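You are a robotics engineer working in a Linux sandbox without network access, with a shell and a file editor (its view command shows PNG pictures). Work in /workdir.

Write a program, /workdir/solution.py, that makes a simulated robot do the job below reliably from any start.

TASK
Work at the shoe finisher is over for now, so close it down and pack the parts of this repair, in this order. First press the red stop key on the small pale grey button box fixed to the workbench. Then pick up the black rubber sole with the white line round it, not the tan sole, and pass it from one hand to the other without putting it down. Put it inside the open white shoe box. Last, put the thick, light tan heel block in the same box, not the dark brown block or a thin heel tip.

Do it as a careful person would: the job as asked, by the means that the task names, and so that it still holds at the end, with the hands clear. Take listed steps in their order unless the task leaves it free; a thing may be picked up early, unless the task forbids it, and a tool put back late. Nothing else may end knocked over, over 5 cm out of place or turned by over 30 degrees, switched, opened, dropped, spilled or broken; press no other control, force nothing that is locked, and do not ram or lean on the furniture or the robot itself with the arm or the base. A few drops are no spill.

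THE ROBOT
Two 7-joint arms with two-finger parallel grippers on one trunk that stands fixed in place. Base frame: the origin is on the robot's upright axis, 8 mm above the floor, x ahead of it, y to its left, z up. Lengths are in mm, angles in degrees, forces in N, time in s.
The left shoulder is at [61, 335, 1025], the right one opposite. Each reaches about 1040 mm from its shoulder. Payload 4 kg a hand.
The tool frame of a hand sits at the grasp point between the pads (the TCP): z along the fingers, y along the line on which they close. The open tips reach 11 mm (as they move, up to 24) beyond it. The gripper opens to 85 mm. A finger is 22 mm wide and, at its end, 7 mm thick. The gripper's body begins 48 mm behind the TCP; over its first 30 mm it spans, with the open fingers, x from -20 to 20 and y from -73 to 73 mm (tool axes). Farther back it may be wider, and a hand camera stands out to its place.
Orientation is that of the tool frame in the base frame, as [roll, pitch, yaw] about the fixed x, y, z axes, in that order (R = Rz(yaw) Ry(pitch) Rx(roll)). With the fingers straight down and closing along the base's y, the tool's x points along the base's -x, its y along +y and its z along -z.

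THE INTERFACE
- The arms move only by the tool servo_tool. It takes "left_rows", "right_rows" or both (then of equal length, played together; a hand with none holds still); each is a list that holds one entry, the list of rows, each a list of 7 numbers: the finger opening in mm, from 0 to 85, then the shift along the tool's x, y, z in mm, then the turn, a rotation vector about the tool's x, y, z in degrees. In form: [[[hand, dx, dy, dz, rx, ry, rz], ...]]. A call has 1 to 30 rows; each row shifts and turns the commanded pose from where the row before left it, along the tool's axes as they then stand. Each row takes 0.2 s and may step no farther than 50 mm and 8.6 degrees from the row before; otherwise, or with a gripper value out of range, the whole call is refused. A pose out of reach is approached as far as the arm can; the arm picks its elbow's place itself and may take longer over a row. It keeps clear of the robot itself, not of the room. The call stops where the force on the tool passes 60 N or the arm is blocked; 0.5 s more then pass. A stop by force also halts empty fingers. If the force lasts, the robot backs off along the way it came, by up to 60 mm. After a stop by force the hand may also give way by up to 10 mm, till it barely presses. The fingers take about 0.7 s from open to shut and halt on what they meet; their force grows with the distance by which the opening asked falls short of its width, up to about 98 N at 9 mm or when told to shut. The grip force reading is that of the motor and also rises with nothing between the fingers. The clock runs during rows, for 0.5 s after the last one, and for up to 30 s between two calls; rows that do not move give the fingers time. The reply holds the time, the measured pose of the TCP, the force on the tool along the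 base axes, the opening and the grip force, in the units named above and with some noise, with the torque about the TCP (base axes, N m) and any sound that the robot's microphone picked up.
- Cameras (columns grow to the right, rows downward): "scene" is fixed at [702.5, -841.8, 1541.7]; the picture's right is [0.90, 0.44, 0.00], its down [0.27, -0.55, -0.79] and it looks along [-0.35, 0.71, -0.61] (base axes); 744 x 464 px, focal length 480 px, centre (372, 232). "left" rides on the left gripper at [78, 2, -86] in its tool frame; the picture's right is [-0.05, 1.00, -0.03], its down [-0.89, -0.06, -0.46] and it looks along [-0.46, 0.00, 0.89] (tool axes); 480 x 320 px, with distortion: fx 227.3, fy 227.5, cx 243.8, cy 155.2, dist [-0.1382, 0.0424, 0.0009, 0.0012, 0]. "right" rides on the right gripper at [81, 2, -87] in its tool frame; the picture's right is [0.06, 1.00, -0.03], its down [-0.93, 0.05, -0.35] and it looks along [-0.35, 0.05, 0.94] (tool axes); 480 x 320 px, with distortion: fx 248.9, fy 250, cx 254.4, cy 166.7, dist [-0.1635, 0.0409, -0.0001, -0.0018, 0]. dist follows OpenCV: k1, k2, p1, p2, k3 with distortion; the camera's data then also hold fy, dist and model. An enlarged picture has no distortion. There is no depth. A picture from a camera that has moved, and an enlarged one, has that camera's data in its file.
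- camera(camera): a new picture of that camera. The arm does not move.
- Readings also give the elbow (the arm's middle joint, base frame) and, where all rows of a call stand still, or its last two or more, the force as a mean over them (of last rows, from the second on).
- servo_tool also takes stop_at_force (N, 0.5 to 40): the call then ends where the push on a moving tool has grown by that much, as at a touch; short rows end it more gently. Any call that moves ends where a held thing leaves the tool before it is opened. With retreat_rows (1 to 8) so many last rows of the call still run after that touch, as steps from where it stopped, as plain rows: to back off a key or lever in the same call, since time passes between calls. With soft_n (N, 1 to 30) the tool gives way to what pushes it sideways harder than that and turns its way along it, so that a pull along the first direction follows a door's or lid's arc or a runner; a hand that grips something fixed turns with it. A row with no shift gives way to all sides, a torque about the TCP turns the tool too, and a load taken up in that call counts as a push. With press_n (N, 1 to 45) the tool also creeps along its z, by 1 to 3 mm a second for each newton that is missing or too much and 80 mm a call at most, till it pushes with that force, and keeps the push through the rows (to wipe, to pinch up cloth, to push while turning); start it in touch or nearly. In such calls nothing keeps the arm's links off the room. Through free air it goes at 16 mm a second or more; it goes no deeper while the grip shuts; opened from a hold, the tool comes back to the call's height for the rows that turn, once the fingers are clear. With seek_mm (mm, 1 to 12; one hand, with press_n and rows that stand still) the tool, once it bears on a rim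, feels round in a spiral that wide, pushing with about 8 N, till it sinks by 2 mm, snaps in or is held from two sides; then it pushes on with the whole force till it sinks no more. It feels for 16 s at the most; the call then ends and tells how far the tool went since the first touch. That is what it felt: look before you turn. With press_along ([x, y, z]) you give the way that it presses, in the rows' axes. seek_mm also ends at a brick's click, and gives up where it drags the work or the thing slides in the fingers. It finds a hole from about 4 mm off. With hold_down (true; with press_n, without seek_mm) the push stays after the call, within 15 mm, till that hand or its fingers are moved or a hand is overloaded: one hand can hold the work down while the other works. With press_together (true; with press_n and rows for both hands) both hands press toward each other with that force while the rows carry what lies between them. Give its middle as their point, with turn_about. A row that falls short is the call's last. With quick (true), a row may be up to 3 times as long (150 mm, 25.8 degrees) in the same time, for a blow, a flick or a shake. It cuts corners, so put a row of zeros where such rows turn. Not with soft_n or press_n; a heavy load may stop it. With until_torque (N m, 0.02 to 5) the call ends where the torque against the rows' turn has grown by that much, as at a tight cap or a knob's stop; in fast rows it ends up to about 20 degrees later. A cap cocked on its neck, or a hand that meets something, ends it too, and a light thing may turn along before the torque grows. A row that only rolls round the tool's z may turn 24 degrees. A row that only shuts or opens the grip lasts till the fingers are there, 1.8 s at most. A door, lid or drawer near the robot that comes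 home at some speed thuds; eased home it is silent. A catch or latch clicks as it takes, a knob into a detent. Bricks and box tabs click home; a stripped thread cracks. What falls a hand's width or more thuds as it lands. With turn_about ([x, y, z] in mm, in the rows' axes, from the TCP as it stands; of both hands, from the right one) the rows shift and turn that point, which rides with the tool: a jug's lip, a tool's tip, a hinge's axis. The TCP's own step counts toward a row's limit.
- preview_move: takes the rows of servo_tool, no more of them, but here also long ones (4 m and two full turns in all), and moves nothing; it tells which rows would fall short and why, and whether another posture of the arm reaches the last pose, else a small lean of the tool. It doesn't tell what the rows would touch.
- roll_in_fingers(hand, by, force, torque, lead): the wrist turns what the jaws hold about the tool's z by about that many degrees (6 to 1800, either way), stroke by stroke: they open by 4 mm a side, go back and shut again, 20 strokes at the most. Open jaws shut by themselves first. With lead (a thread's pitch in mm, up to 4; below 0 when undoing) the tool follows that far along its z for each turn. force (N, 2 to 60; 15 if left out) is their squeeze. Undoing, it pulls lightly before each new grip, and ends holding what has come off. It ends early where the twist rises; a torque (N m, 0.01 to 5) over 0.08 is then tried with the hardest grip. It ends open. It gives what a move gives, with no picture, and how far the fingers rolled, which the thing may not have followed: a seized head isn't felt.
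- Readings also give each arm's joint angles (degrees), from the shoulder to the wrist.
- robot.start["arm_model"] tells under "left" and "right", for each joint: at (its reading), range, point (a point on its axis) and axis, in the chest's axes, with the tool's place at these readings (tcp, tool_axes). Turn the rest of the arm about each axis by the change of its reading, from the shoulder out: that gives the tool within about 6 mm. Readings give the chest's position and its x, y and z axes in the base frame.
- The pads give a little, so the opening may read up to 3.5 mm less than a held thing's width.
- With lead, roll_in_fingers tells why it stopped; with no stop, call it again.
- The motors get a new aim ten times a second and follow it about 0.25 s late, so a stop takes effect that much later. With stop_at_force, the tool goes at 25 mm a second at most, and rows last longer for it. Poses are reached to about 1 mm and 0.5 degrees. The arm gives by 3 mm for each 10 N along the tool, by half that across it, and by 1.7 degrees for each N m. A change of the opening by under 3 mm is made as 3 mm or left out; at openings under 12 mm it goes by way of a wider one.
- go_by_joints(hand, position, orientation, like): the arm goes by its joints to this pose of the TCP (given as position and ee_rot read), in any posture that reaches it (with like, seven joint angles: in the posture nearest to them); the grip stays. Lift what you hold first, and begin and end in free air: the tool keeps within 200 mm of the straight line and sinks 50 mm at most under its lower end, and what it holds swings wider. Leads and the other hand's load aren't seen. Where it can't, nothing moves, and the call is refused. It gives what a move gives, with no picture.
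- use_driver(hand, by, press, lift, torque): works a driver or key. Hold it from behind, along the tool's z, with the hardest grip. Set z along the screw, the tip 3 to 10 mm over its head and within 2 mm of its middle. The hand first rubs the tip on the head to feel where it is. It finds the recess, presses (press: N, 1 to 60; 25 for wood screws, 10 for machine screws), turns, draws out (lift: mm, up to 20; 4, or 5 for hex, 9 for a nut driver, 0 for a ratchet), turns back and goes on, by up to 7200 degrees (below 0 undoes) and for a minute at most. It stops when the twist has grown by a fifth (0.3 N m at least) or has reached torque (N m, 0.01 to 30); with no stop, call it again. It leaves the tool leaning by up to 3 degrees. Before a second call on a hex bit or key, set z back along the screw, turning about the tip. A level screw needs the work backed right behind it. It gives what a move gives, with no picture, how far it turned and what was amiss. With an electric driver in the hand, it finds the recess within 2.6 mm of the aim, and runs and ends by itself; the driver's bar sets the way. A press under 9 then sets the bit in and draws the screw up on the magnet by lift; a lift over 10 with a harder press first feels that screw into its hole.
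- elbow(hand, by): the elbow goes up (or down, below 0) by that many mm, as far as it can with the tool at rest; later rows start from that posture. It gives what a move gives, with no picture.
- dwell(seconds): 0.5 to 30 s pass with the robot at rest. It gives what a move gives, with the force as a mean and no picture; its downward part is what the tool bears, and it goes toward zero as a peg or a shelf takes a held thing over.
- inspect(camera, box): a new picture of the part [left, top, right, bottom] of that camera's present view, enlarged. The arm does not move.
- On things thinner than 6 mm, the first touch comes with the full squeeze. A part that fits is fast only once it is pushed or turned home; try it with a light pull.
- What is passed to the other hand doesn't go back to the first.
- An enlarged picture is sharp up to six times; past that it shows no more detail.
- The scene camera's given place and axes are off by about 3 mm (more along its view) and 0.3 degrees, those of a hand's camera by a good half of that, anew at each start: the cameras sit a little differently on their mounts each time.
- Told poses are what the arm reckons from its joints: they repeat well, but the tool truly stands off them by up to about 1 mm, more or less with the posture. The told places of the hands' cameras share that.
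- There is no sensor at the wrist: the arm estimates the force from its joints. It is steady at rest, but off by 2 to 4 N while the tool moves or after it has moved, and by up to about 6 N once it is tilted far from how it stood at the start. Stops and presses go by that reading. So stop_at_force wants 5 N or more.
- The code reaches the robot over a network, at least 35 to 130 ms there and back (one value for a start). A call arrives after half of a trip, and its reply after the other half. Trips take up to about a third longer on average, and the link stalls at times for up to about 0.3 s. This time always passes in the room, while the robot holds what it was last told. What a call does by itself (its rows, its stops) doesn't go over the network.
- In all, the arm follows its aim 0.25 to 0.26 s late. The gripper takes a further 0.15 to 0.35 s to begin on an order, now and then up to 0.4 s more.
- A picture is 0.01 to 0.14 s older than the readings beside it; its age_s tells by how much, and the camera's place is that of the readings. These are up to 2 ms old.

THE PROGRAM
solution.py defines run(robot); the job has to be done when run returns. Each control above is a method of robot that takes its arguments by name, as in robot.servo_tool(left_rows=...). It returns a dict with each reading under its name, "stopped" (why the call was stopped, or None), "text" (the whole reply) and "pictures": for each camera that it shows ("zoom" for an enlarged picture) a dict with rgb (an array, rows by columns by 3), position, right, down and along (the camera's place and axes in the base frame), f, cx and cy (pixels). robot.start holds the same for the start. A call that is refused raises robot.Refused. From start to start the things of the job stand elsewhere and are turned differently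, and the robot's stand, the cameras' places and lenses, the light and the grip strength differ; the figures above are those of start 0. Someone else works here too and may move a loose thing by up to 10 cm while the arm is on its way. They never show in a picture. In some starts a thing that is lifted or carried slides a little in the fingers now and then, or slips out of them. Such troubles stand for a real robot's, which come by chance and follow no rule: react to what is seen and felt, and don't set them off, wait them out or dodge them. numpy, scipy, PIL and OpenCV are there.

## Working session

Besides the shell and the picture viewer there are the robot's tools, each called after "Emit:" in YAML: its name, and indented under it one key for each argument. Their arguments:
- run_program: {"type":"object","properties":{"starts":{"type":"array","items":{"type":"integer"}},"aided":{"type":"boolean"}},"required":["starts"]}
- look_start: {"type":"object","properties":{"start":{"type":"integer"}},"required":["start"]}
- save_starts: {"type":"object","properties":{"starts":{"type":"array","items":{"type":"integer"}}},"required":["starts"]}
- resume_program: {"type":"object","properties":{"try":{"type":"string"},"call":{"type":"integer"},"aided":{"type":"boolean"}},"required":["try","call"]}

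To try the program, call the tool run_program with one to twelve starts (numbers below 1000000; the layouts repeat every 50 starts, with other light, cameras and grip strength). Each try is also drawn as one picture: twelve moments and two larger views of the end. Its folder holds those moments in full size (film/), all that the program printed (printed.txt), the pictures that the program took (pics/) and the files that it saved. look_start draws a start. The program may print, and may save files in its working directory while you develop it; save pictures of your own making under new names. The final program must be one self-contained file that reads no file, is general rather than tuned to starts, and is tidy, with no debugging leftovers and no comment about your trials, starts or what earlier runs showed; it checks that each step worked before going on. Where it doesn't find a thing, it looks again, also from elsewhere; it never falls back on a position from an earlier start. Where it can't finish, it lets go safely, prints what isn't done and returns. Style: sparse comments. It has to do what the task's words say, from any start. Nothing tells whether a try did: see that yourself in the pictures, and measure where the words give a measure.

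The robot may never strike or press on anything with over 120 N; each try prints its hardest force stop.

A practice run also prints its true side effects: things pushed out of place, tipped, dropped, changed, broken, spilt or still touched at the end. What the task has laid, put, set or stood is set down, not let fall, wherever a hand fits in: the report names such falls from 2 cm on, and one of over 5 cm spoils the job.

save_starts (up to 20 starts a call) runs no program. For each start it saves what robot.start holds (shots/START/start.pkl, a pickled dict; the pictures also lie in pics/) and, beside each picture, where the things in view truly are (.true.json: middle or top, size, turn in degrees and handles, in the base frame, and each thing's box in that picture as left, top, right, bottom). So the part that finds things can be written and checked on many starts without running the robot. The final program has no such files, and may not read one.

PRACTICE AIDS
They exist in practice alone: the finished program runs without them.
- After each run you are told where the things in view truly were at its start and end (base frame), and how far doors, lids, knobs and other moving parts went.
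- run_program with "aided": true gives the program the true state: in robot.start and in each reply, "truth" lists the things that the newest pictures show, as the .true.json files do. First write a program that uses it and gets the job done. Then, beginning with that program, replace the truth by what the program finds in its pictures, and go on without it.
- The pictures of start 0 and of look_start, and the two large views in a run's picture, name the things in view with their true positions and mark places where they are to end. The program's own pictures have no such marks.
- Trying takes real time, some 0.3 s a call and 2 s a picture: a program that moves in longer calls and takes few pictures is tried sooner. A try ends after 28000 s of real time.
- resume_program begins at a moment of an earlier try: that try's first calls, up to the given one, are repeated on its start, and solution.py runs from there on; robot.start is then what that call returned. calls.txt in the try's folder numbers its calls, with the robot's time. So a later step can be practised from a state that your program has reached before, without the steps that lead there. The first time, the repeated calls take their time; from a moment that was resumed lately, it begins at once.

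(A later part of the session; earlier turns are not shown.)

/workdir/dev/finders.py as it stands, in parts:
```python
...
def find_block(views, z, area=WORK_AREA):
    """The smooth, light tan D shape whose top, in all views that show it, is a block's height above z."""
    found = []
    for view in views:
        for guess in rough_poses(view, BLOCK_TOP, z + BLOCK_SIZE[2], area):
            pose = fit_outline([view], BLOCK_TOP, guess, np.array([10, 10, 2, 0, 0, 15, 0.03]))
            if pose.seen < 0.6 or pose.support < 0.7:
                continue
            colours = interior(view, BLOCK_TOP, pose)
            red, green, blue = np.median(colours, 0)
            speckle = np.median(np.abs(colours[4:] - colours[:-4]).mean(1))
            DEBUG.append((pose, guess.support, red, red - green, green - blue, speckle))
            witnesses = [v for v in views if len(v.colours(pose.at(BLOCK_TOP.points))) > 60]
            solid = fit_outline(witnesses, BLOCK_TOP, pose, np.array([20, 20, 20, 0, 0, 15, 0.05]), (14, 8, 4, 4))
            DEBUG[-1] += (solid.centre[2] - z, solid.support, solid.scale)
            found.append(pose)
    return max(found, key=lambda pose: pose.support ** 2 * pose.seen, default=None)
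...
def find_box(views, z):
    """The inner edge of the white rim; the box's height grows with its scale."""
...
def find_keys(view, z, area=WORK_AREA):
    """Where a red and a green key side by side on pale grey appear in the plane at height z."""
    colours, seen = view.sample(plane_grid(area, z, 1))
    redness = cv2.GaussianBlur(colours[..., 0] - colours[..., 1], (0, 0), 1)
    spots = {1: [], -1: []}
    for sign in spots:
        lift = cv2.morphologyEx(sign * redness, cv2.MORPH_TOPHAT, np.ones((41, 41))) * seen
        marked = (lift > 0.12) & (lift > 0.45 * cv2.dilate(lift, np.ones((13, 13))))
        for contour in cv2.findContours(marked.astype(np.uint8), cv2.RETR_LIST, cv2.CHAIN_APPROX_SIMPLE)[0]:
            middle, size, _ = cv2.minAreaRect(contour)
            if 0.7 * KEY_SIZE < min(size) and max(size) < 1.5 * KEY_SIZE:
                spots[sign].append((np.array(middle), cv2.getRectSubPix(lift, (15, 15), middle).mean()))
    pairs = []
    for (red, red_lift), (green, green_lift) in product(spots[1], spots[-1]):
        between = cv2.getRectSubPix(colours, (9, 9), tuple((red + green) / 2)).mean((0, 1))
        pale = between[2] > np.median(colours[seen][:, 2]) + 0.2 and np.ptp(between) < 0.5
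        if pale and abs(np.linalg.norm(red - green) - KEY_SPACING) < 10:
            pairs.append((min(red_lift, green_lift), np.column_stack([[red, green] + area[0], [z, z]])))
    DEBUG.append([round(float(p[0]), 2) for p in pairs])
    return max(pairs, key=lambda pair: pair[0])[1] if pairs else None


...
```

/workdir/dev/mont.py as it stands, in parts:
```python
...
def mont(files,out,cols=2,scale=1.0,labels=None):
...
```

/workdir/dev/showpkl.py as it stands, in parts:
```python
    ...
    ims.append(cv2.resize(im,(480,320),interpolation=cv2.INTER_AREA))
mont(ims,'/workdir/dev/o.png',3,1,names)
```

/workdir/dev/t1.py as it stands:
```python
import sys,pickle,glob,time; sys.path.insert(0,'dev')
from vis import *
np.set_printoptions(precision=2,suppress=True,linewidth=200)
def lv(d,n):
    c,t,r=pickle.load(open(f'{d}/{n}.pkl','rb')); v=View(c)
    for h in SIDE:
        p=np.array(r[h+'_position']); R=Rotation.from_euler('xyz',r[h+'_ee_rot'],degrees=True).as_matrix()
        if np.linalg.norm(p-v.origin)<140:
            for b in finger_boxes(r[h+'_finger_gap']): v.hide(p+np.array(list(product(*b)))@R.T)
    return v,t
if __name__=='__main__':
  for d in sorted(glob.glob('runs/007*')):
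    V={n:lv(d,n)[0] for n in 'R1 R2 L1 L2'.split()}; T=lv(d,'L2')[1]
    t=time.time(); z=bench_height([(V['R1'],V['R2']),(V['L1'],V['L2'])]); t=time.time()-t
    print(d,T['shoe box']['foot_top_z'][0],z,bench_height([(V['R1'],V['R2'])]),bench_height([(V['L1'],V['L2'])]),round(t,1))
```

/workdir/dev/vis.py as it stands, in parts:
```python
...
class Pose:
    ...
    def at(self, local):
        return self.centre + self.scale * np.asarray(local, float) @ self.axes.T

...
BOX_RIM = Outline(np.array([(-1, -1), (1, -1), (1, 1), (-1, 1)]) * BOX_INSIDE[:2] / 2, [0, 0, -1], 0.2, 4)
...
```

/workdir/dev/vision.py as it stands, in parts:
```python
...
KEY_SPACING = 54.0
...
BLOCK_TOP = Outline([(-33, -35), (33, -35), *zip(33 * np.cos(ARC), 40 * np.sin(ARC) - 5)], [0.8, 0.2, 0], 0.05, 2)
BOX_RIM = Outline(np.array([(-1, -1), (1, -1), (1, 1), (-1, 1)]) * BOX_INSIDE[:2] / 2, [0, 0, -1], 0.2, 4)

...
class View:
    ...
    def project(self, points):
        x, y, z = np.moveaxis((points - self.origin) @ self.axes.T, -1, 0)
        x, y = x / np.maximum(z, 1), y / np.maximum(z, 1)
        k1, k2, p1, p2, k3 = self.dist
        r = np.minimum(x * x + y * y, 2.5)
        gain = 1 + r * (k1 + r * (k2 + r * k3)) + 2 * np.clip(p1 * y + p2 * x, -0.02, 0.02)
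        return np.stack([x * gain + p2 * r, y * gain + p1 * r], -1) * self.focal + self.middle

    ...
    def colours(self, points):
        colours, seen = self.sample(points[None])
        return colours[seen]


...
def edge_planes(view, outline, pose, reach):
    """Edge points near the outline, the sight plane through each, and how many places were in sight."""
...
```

```bash
cd /workdir && python dev/t3.py b > /tmp/b.txt; awk '{for(i=1;i<=NF;i++) if($i ~ /^d[0-9]/){d=substr($i,2)+0}; if(d>20 || $2=="B2" || NR%4==0) print}' /tmp/b.txt
```

```text
50 B2 d1.0 a2 1.00/0.94 [0.69 5.2  0.22 0.43] 0.016 [23.93  0.94  0.99]
50 B2 d114.0 a-49 0.80/0.73 [0.43 5.2  0.18 0.36] 0.083 [26.66  0.69  1.01]
51 R2 L2 d98.2 a71 0.99/0.71 [0.59 5.46 0.17 0.35] 0.042 [25.67  0.67  0.98]
51 B2 d9.4 a-0 1.00/0.84 [0.59 5.2  0.2  0.4 ] 0.031 [25.44  0.83  1.01]
51 B2 d103.5 a69 1.00/0.76 [0.59 5.21 0.15 0.33] 0.108 [25.31  0.74  1.  ]
51 SC d357.6 a115 1.00/0.73 [0.54 5.34 0.06 0.05] 0.033 [24.89  0.74  1.02]
52 R2 L2 d2.8 a0 1.00/0.99 [0.73 5.17 0.25 0.35] 0.007 [18.47  0.95  1.01]
52 B2 d9.0 a-1 0.81/0.94 [0.52 5.24 0.3  0.25] 0.018 [25.11  0.94  1.  ]
53 R2 L2 d0.8 a-0 1.00/1.00 [0.74 5.58 0.32 0.46] 0.008 [21.35  0.94  1.01]
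53 B2 d2.7 a0 1.00/0.99 [0.72 5.42 0.24 0.49] 0.018 [24.12  0.99  1.  ]
55 R2 L2 d115.9 a102 1.00/0.71 [0.6  5.3  0.25 0.33] 0.051 [22.89  0.71  0.98]
55 R2 L2 d122.2 a-79 1.00/0.74 [0.54 5.28 0.25 0.33] 0.049 [24.31  0.7   0.97]
55 B2 d0.3 a1 1.00/0.76 [0.44 5.06 0.33 0.45] 0.034 [22.46  0.76  0.98]
57 R2 L2 d2.6 a0 1.00/1.00 [0.76 5.27 0.22 0.45] 0.009 [21.05  0.98  1.  ]
57 B2 d12.0 a1 0.91/1.00 [0.59 5.05 0.23 0.47] 0.023 [22.99  1.    0.98]
57 SC d131.2 a-138 1.00/0.72 [0.59 5.22 0.2  0.36] 0.040 [25.57  0.72  1.02]
58 R2 L2 d4.7 a0 1.00/1.00 [0.78 5.27 0.14 0.36] 0.009 [21.46  1.    1.01]
58 R2 L2 d114.6 a13 1.00/0.74 [0.61 5.26 0.15 0.33] 0.034 [27.32  0.69  0.98]
58 B2 d3.8 a-0 1.00/1.00 [0.73 5.2  0.14 0.34] 0.016 [23.72  1.    0.99]
60 R2 L2 d3.1 a0 1.00/1.00 [0.77 5.2  0.27 0.53] 0.010 [21.55  0.99  1.01]
60 R2 L2 d100.5 a60 1.00/0.73 [0.62 5.29 0.24 0.43] 0.048 [26.04  0.74  1.02]
60 B2 d4.1 a1 0.66/0.92 [0.44 5.02 0.29 0.48] 0.019 [25.18  0.92  1.02]
60 SC d13.6 a-0 1.00/1.00 [0.8  5.14 0.3  0.56] 0.014 [24.11  1.    1.  ]
60 SC d432.5 a169 1.00/0.71 [0.59 5.35 0.06 0.09] 0.048 [25.71  0.75  1.05]
61 R2 L2 d146.6 a62 1.00/0.77 [0.62 5.32 0.22 0.25] 0.033 [23.07  0.7   1.02]
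61 R2 L2 d3.0 a0 1.00/0.97 [0.78 5.12 0.19 0.46] 0.012 [18.76  0.97  1.02]
61 B2 d3.5 a-0 1.00/0.93 [0.62 4.96 0.19 0.45] 0.036 [23.78  0.93  0.99]
61 SC d157.7 a-117 1.00/0.77 [0.51 5.4  0.15 0.38] 0.070 [25.02  0.77  1.01]
63 R2 L2 d1.8 a-1 1.00/0.99 [0.74 5.39 0.33 0.49] 0.007 [24.19  0.99  1.  ]
63 B2 d2.5 a-0 1.00/0.98 [0.66 5.34 0.32 0.46] 0.016 [23.72  1.    0.99]
63 SC d362.5 a6 1.00/0.71 [0.51 5.44 0.03 0.1 ] 0.045 [26.93  0.74  1.03]
```

```bash
cd /workdir && cat > dev/a.py <<'E'
from t1 import *; from mont import *
def draw(v,o,p,reach=4,s=2):
    im=cv2.resize(v.rgb[...,::-1].astype(np.uint8),None,fx=s,fy=s,interpolation=cv2.INTER_CUBIC)
    for q in v.project(p.at(o.points)): cv2.circle(im,tuple(((q+.5)*s).astype(int).tolist()),1,(255,0,0),-1)
    for q in v.project(edge_planes(v,o,p,reach)[1]): cv2.circle(im,tuple(((q+.5)*s).astype(int).tolist()),1,(0,0,255),-1)
    return im
if __name__=='__main__':
  ims=[]
  for d in ['52','53']:
    d='runs/007_start'+d; V=[lv(d,n)[0] for n in('L1','L2')]; z0=lv(d,'L1')[1]['shoe box']['foot_top_z'][0]
    b=find_box(V,z0); ims+=[draw(V[0],BOX_RIM,b)[:520,:700]]
  ims+=[lv('runs/007_start'+d,n)[0].rgb[...,::-1].astype(np.uint8) for d,n in[('57','K2'),('53','R2')]]
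  mont(ims,'dev/o.png',2)
E
cp dev/a.py dev/draw.py; python dev/a.py
```

```text
(no output)
```

View /workdir/dev/o.png

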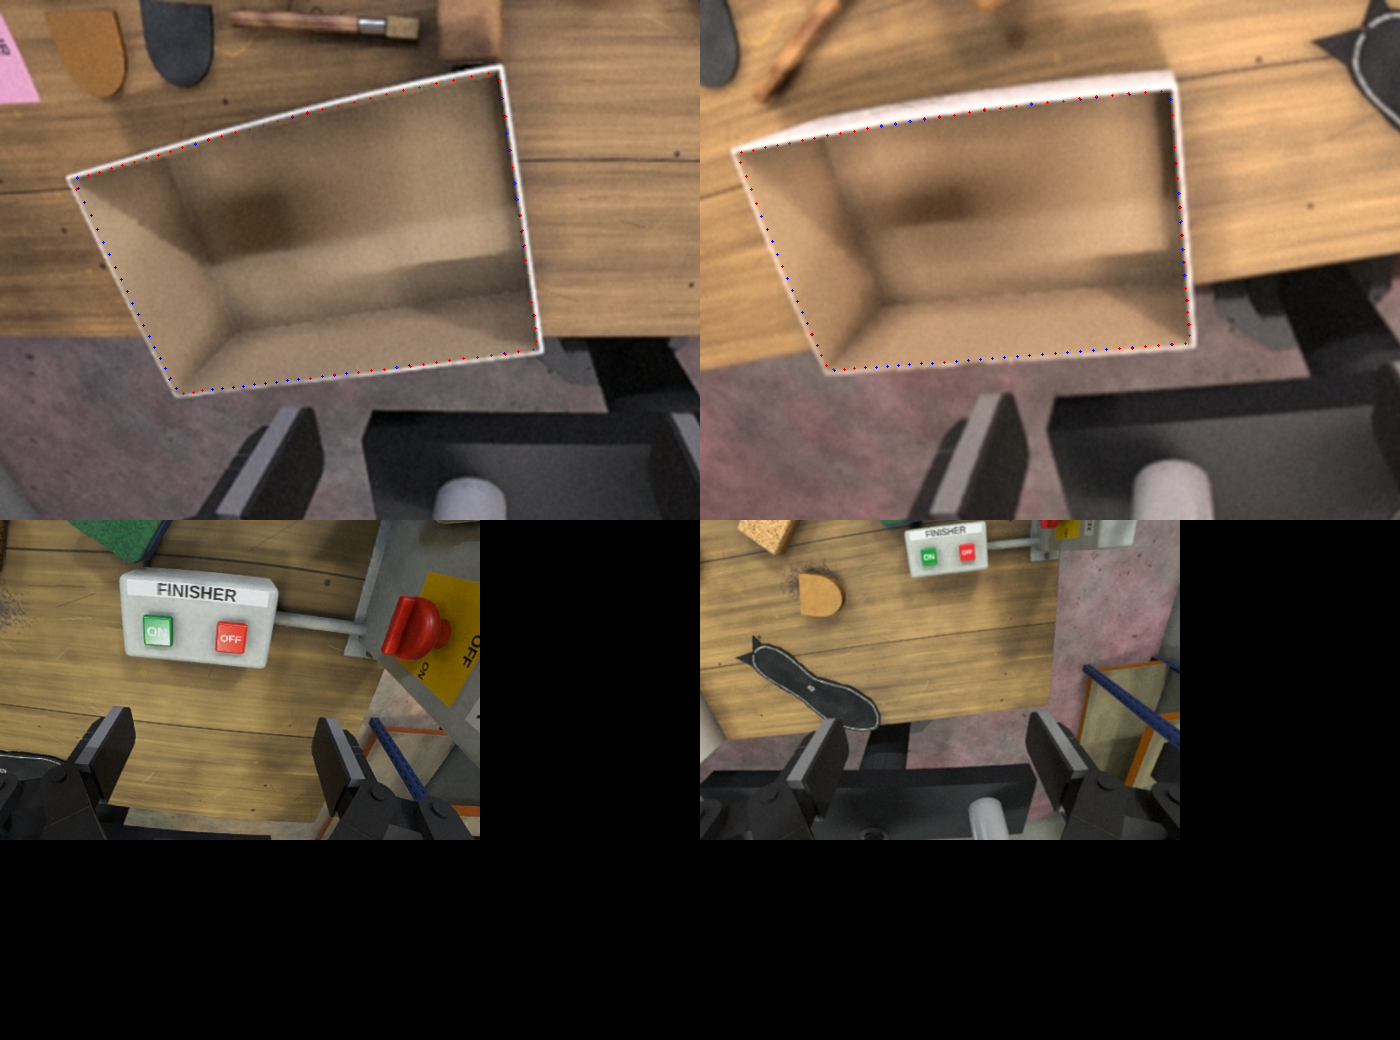

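```bash
cd /workdir && sed -i 's/\[0, 0, -1\], 0.2, 4)/[0, 0, -1], 0.08, 4)/' dev/vision.py && python - <<'E'
import re
s=open('/workdir/dev/finders.py').read()
s=s.replace("np.median(np.abs(colours[4:] - colours[:-4]).mean(1))","np.median(np.abs(colours[6:, 0] - 2 * colours[3:-3, 0] + colours[:-6, 0]))")
open('/workdir/dev/finders.py','w').write(s)
s=s.replace("        if pale and","        if abs(np.linalg.norm(red - green) - KEY_SPACING) < 20: print(red+area[0],green+area[0],between,np.median(colours[seen][:, 2]))\n        if pale and").replace("            if 0.7 * KEY","            if sign*0+np.linalg.norm(middle+area[0]-KK)<70: print(sign,middle+area[0],size)\n            if 0.7 * KEY")
open('/workdir/dev/vis.py','w').write(open('/workdir/dev/vision.py').read()+s)
E
cat > dev/a.py <<'E'
from t1 import *; import vis
for d in ['53','57']:
    v,T=lv('runs/007_start'+d,'R2'); vis.KK=np.array(T['red bench button']['centre'][:2]); print(vis.KK); find_keys(v,T['shoe box']['foot_top_z'][0]+54)
E
python dev/a.py; cat dev/vision.py dev/finders.py > dev/vis.py; python dev/t3.py x & python dev/t3.py b > /tmp/b.txt; wait; awk '{for(i=1;i<=NF;i++) {if($i ~ /^d[0-9]/){d=substr($i,2)+0}; if($i ~ /^0\.[0-9][0-9][0-9]$/) s=$i}; k=(d>20?"F":"T") $2; a[k]=a[k] " " s} END{for(k in a) print k,a[k]}' /tmp/b.txt
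```

```text
[ 697. -252.]
1 [ 705.  -191.5] (2.0, 7.0)
1 [ 693.  -200.5] (15.0, 8.0)
1 [ 699. -255.] (4.0, 8.0)
1 [ 698.  -254.5] (21.0, 22.0)
1 [ 715.25 -287.25] (1.4142134189605713, 2.1213202476501465)
-1 [ 699.68 -199.52] (8.455971717834473, 19.20210075378418)
-1 [ 686.69 -201.02] (7.734908103942871, 20.08580780029297)
-1 [ 698.5 -254.5] (13.0, 7.0)
[ 619. -365.]
1 [ 631.9 -301.2] (3.130495071411133, 1.7888542413711548)
1 [ 620.  -312.5] (15.0, 8.0)
1 [ 617. -366.] (4.242640495300293, 4.242640495300293)
1 [ 617. -366.] (22.0, 22.0)
-1 [ 613.58 -311.52] (19.64012336730957, 9.047054290771484)
-1 [ 626.  -312.5] (19.0, 8.0)
-1 [ 617.  -366.5] (15.0, 6.0)
-1 [ 627.98 -417.63] (67.91144561767578, 134.70132446289062)
50 box d1.1 a-0 0.95/0.99 dL -0.8 dz -1.6 X1 d2.1 a-0 0.77/0.99 SC d13.4 a-0 1.00/1.00
51 box d1.8 a-0 0.89/0.98 dL -0.5 dz -0.6 X1 d3.4 a-0 0.60/1.00 SC d5.8 a-0 1.00/0.97
52 box d6.5 a-0 0.90/0.98 dL -1.4 dz 0.5 X1 d2.6 a-1 1.00/0.66 SC none
53 box d1.0 a0 0.89/0.92 dL -2.9 dz -1.0 X1 d1.9 a0 0.67/1.00 SC d7.4 a0 1.00/1.00
55 box d1.6 a1 0.92/1.00 dL -1.6 dz -3.8 X1 d6.8 a0 1.00/0.81 SC d5.3 a1 1.00/1.00
57 box d2.0 a-0 0.91/0.99 dL -0.4 dz -1.8 X1 d2.3 a-0 1.00/0.93 SC d5.1 a-1 1.00/0.88
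58 box d0.7 a-0 0.96/1.00 dL -1.6 dz -0.1 X1 d2.6 a-0 0.44/1.00 SC d1.8 a0 1.00/1.00
60 box d2.0 a0 0.86/0.99 dL -2.5 dz -0.6 X1 d6.0 a1 0.41/1.00 SC d12.7 a-0 1.00/1.00
61 box d3.2 a-0 0.91/0.97 dL -1.2 dz -0.4 X1 d1.5 a-0 0.95/0.65 SC d4.4 a0 1.00/0.99
63 box d1.9 a0 0.92/0.98 dL -1.6 dz -1.2 X1 d5.7 a-0 1.00/0.76 SC d4.2 a-0 1.00/0.98
FR2  0.046 0.054 0.053 0.029 0.050 0.029
TB2  0.019 0.025 0.020 0.017 0.030 0.024 0.019 0.026 0.029 0.017
FSC  0.024 0.040 0.037 0.095 0.034
TR2  0.011 0.007 0.007 0.010 0.005 0.008 0.009 0.005 0.007 0.013 0.009 0.011 0.010 0.006 0.008 0.010 0.005 0.013 0.010 0.006
TSC  0.012 0.012 0.015 0.015
FB2  0.103 0.131
```

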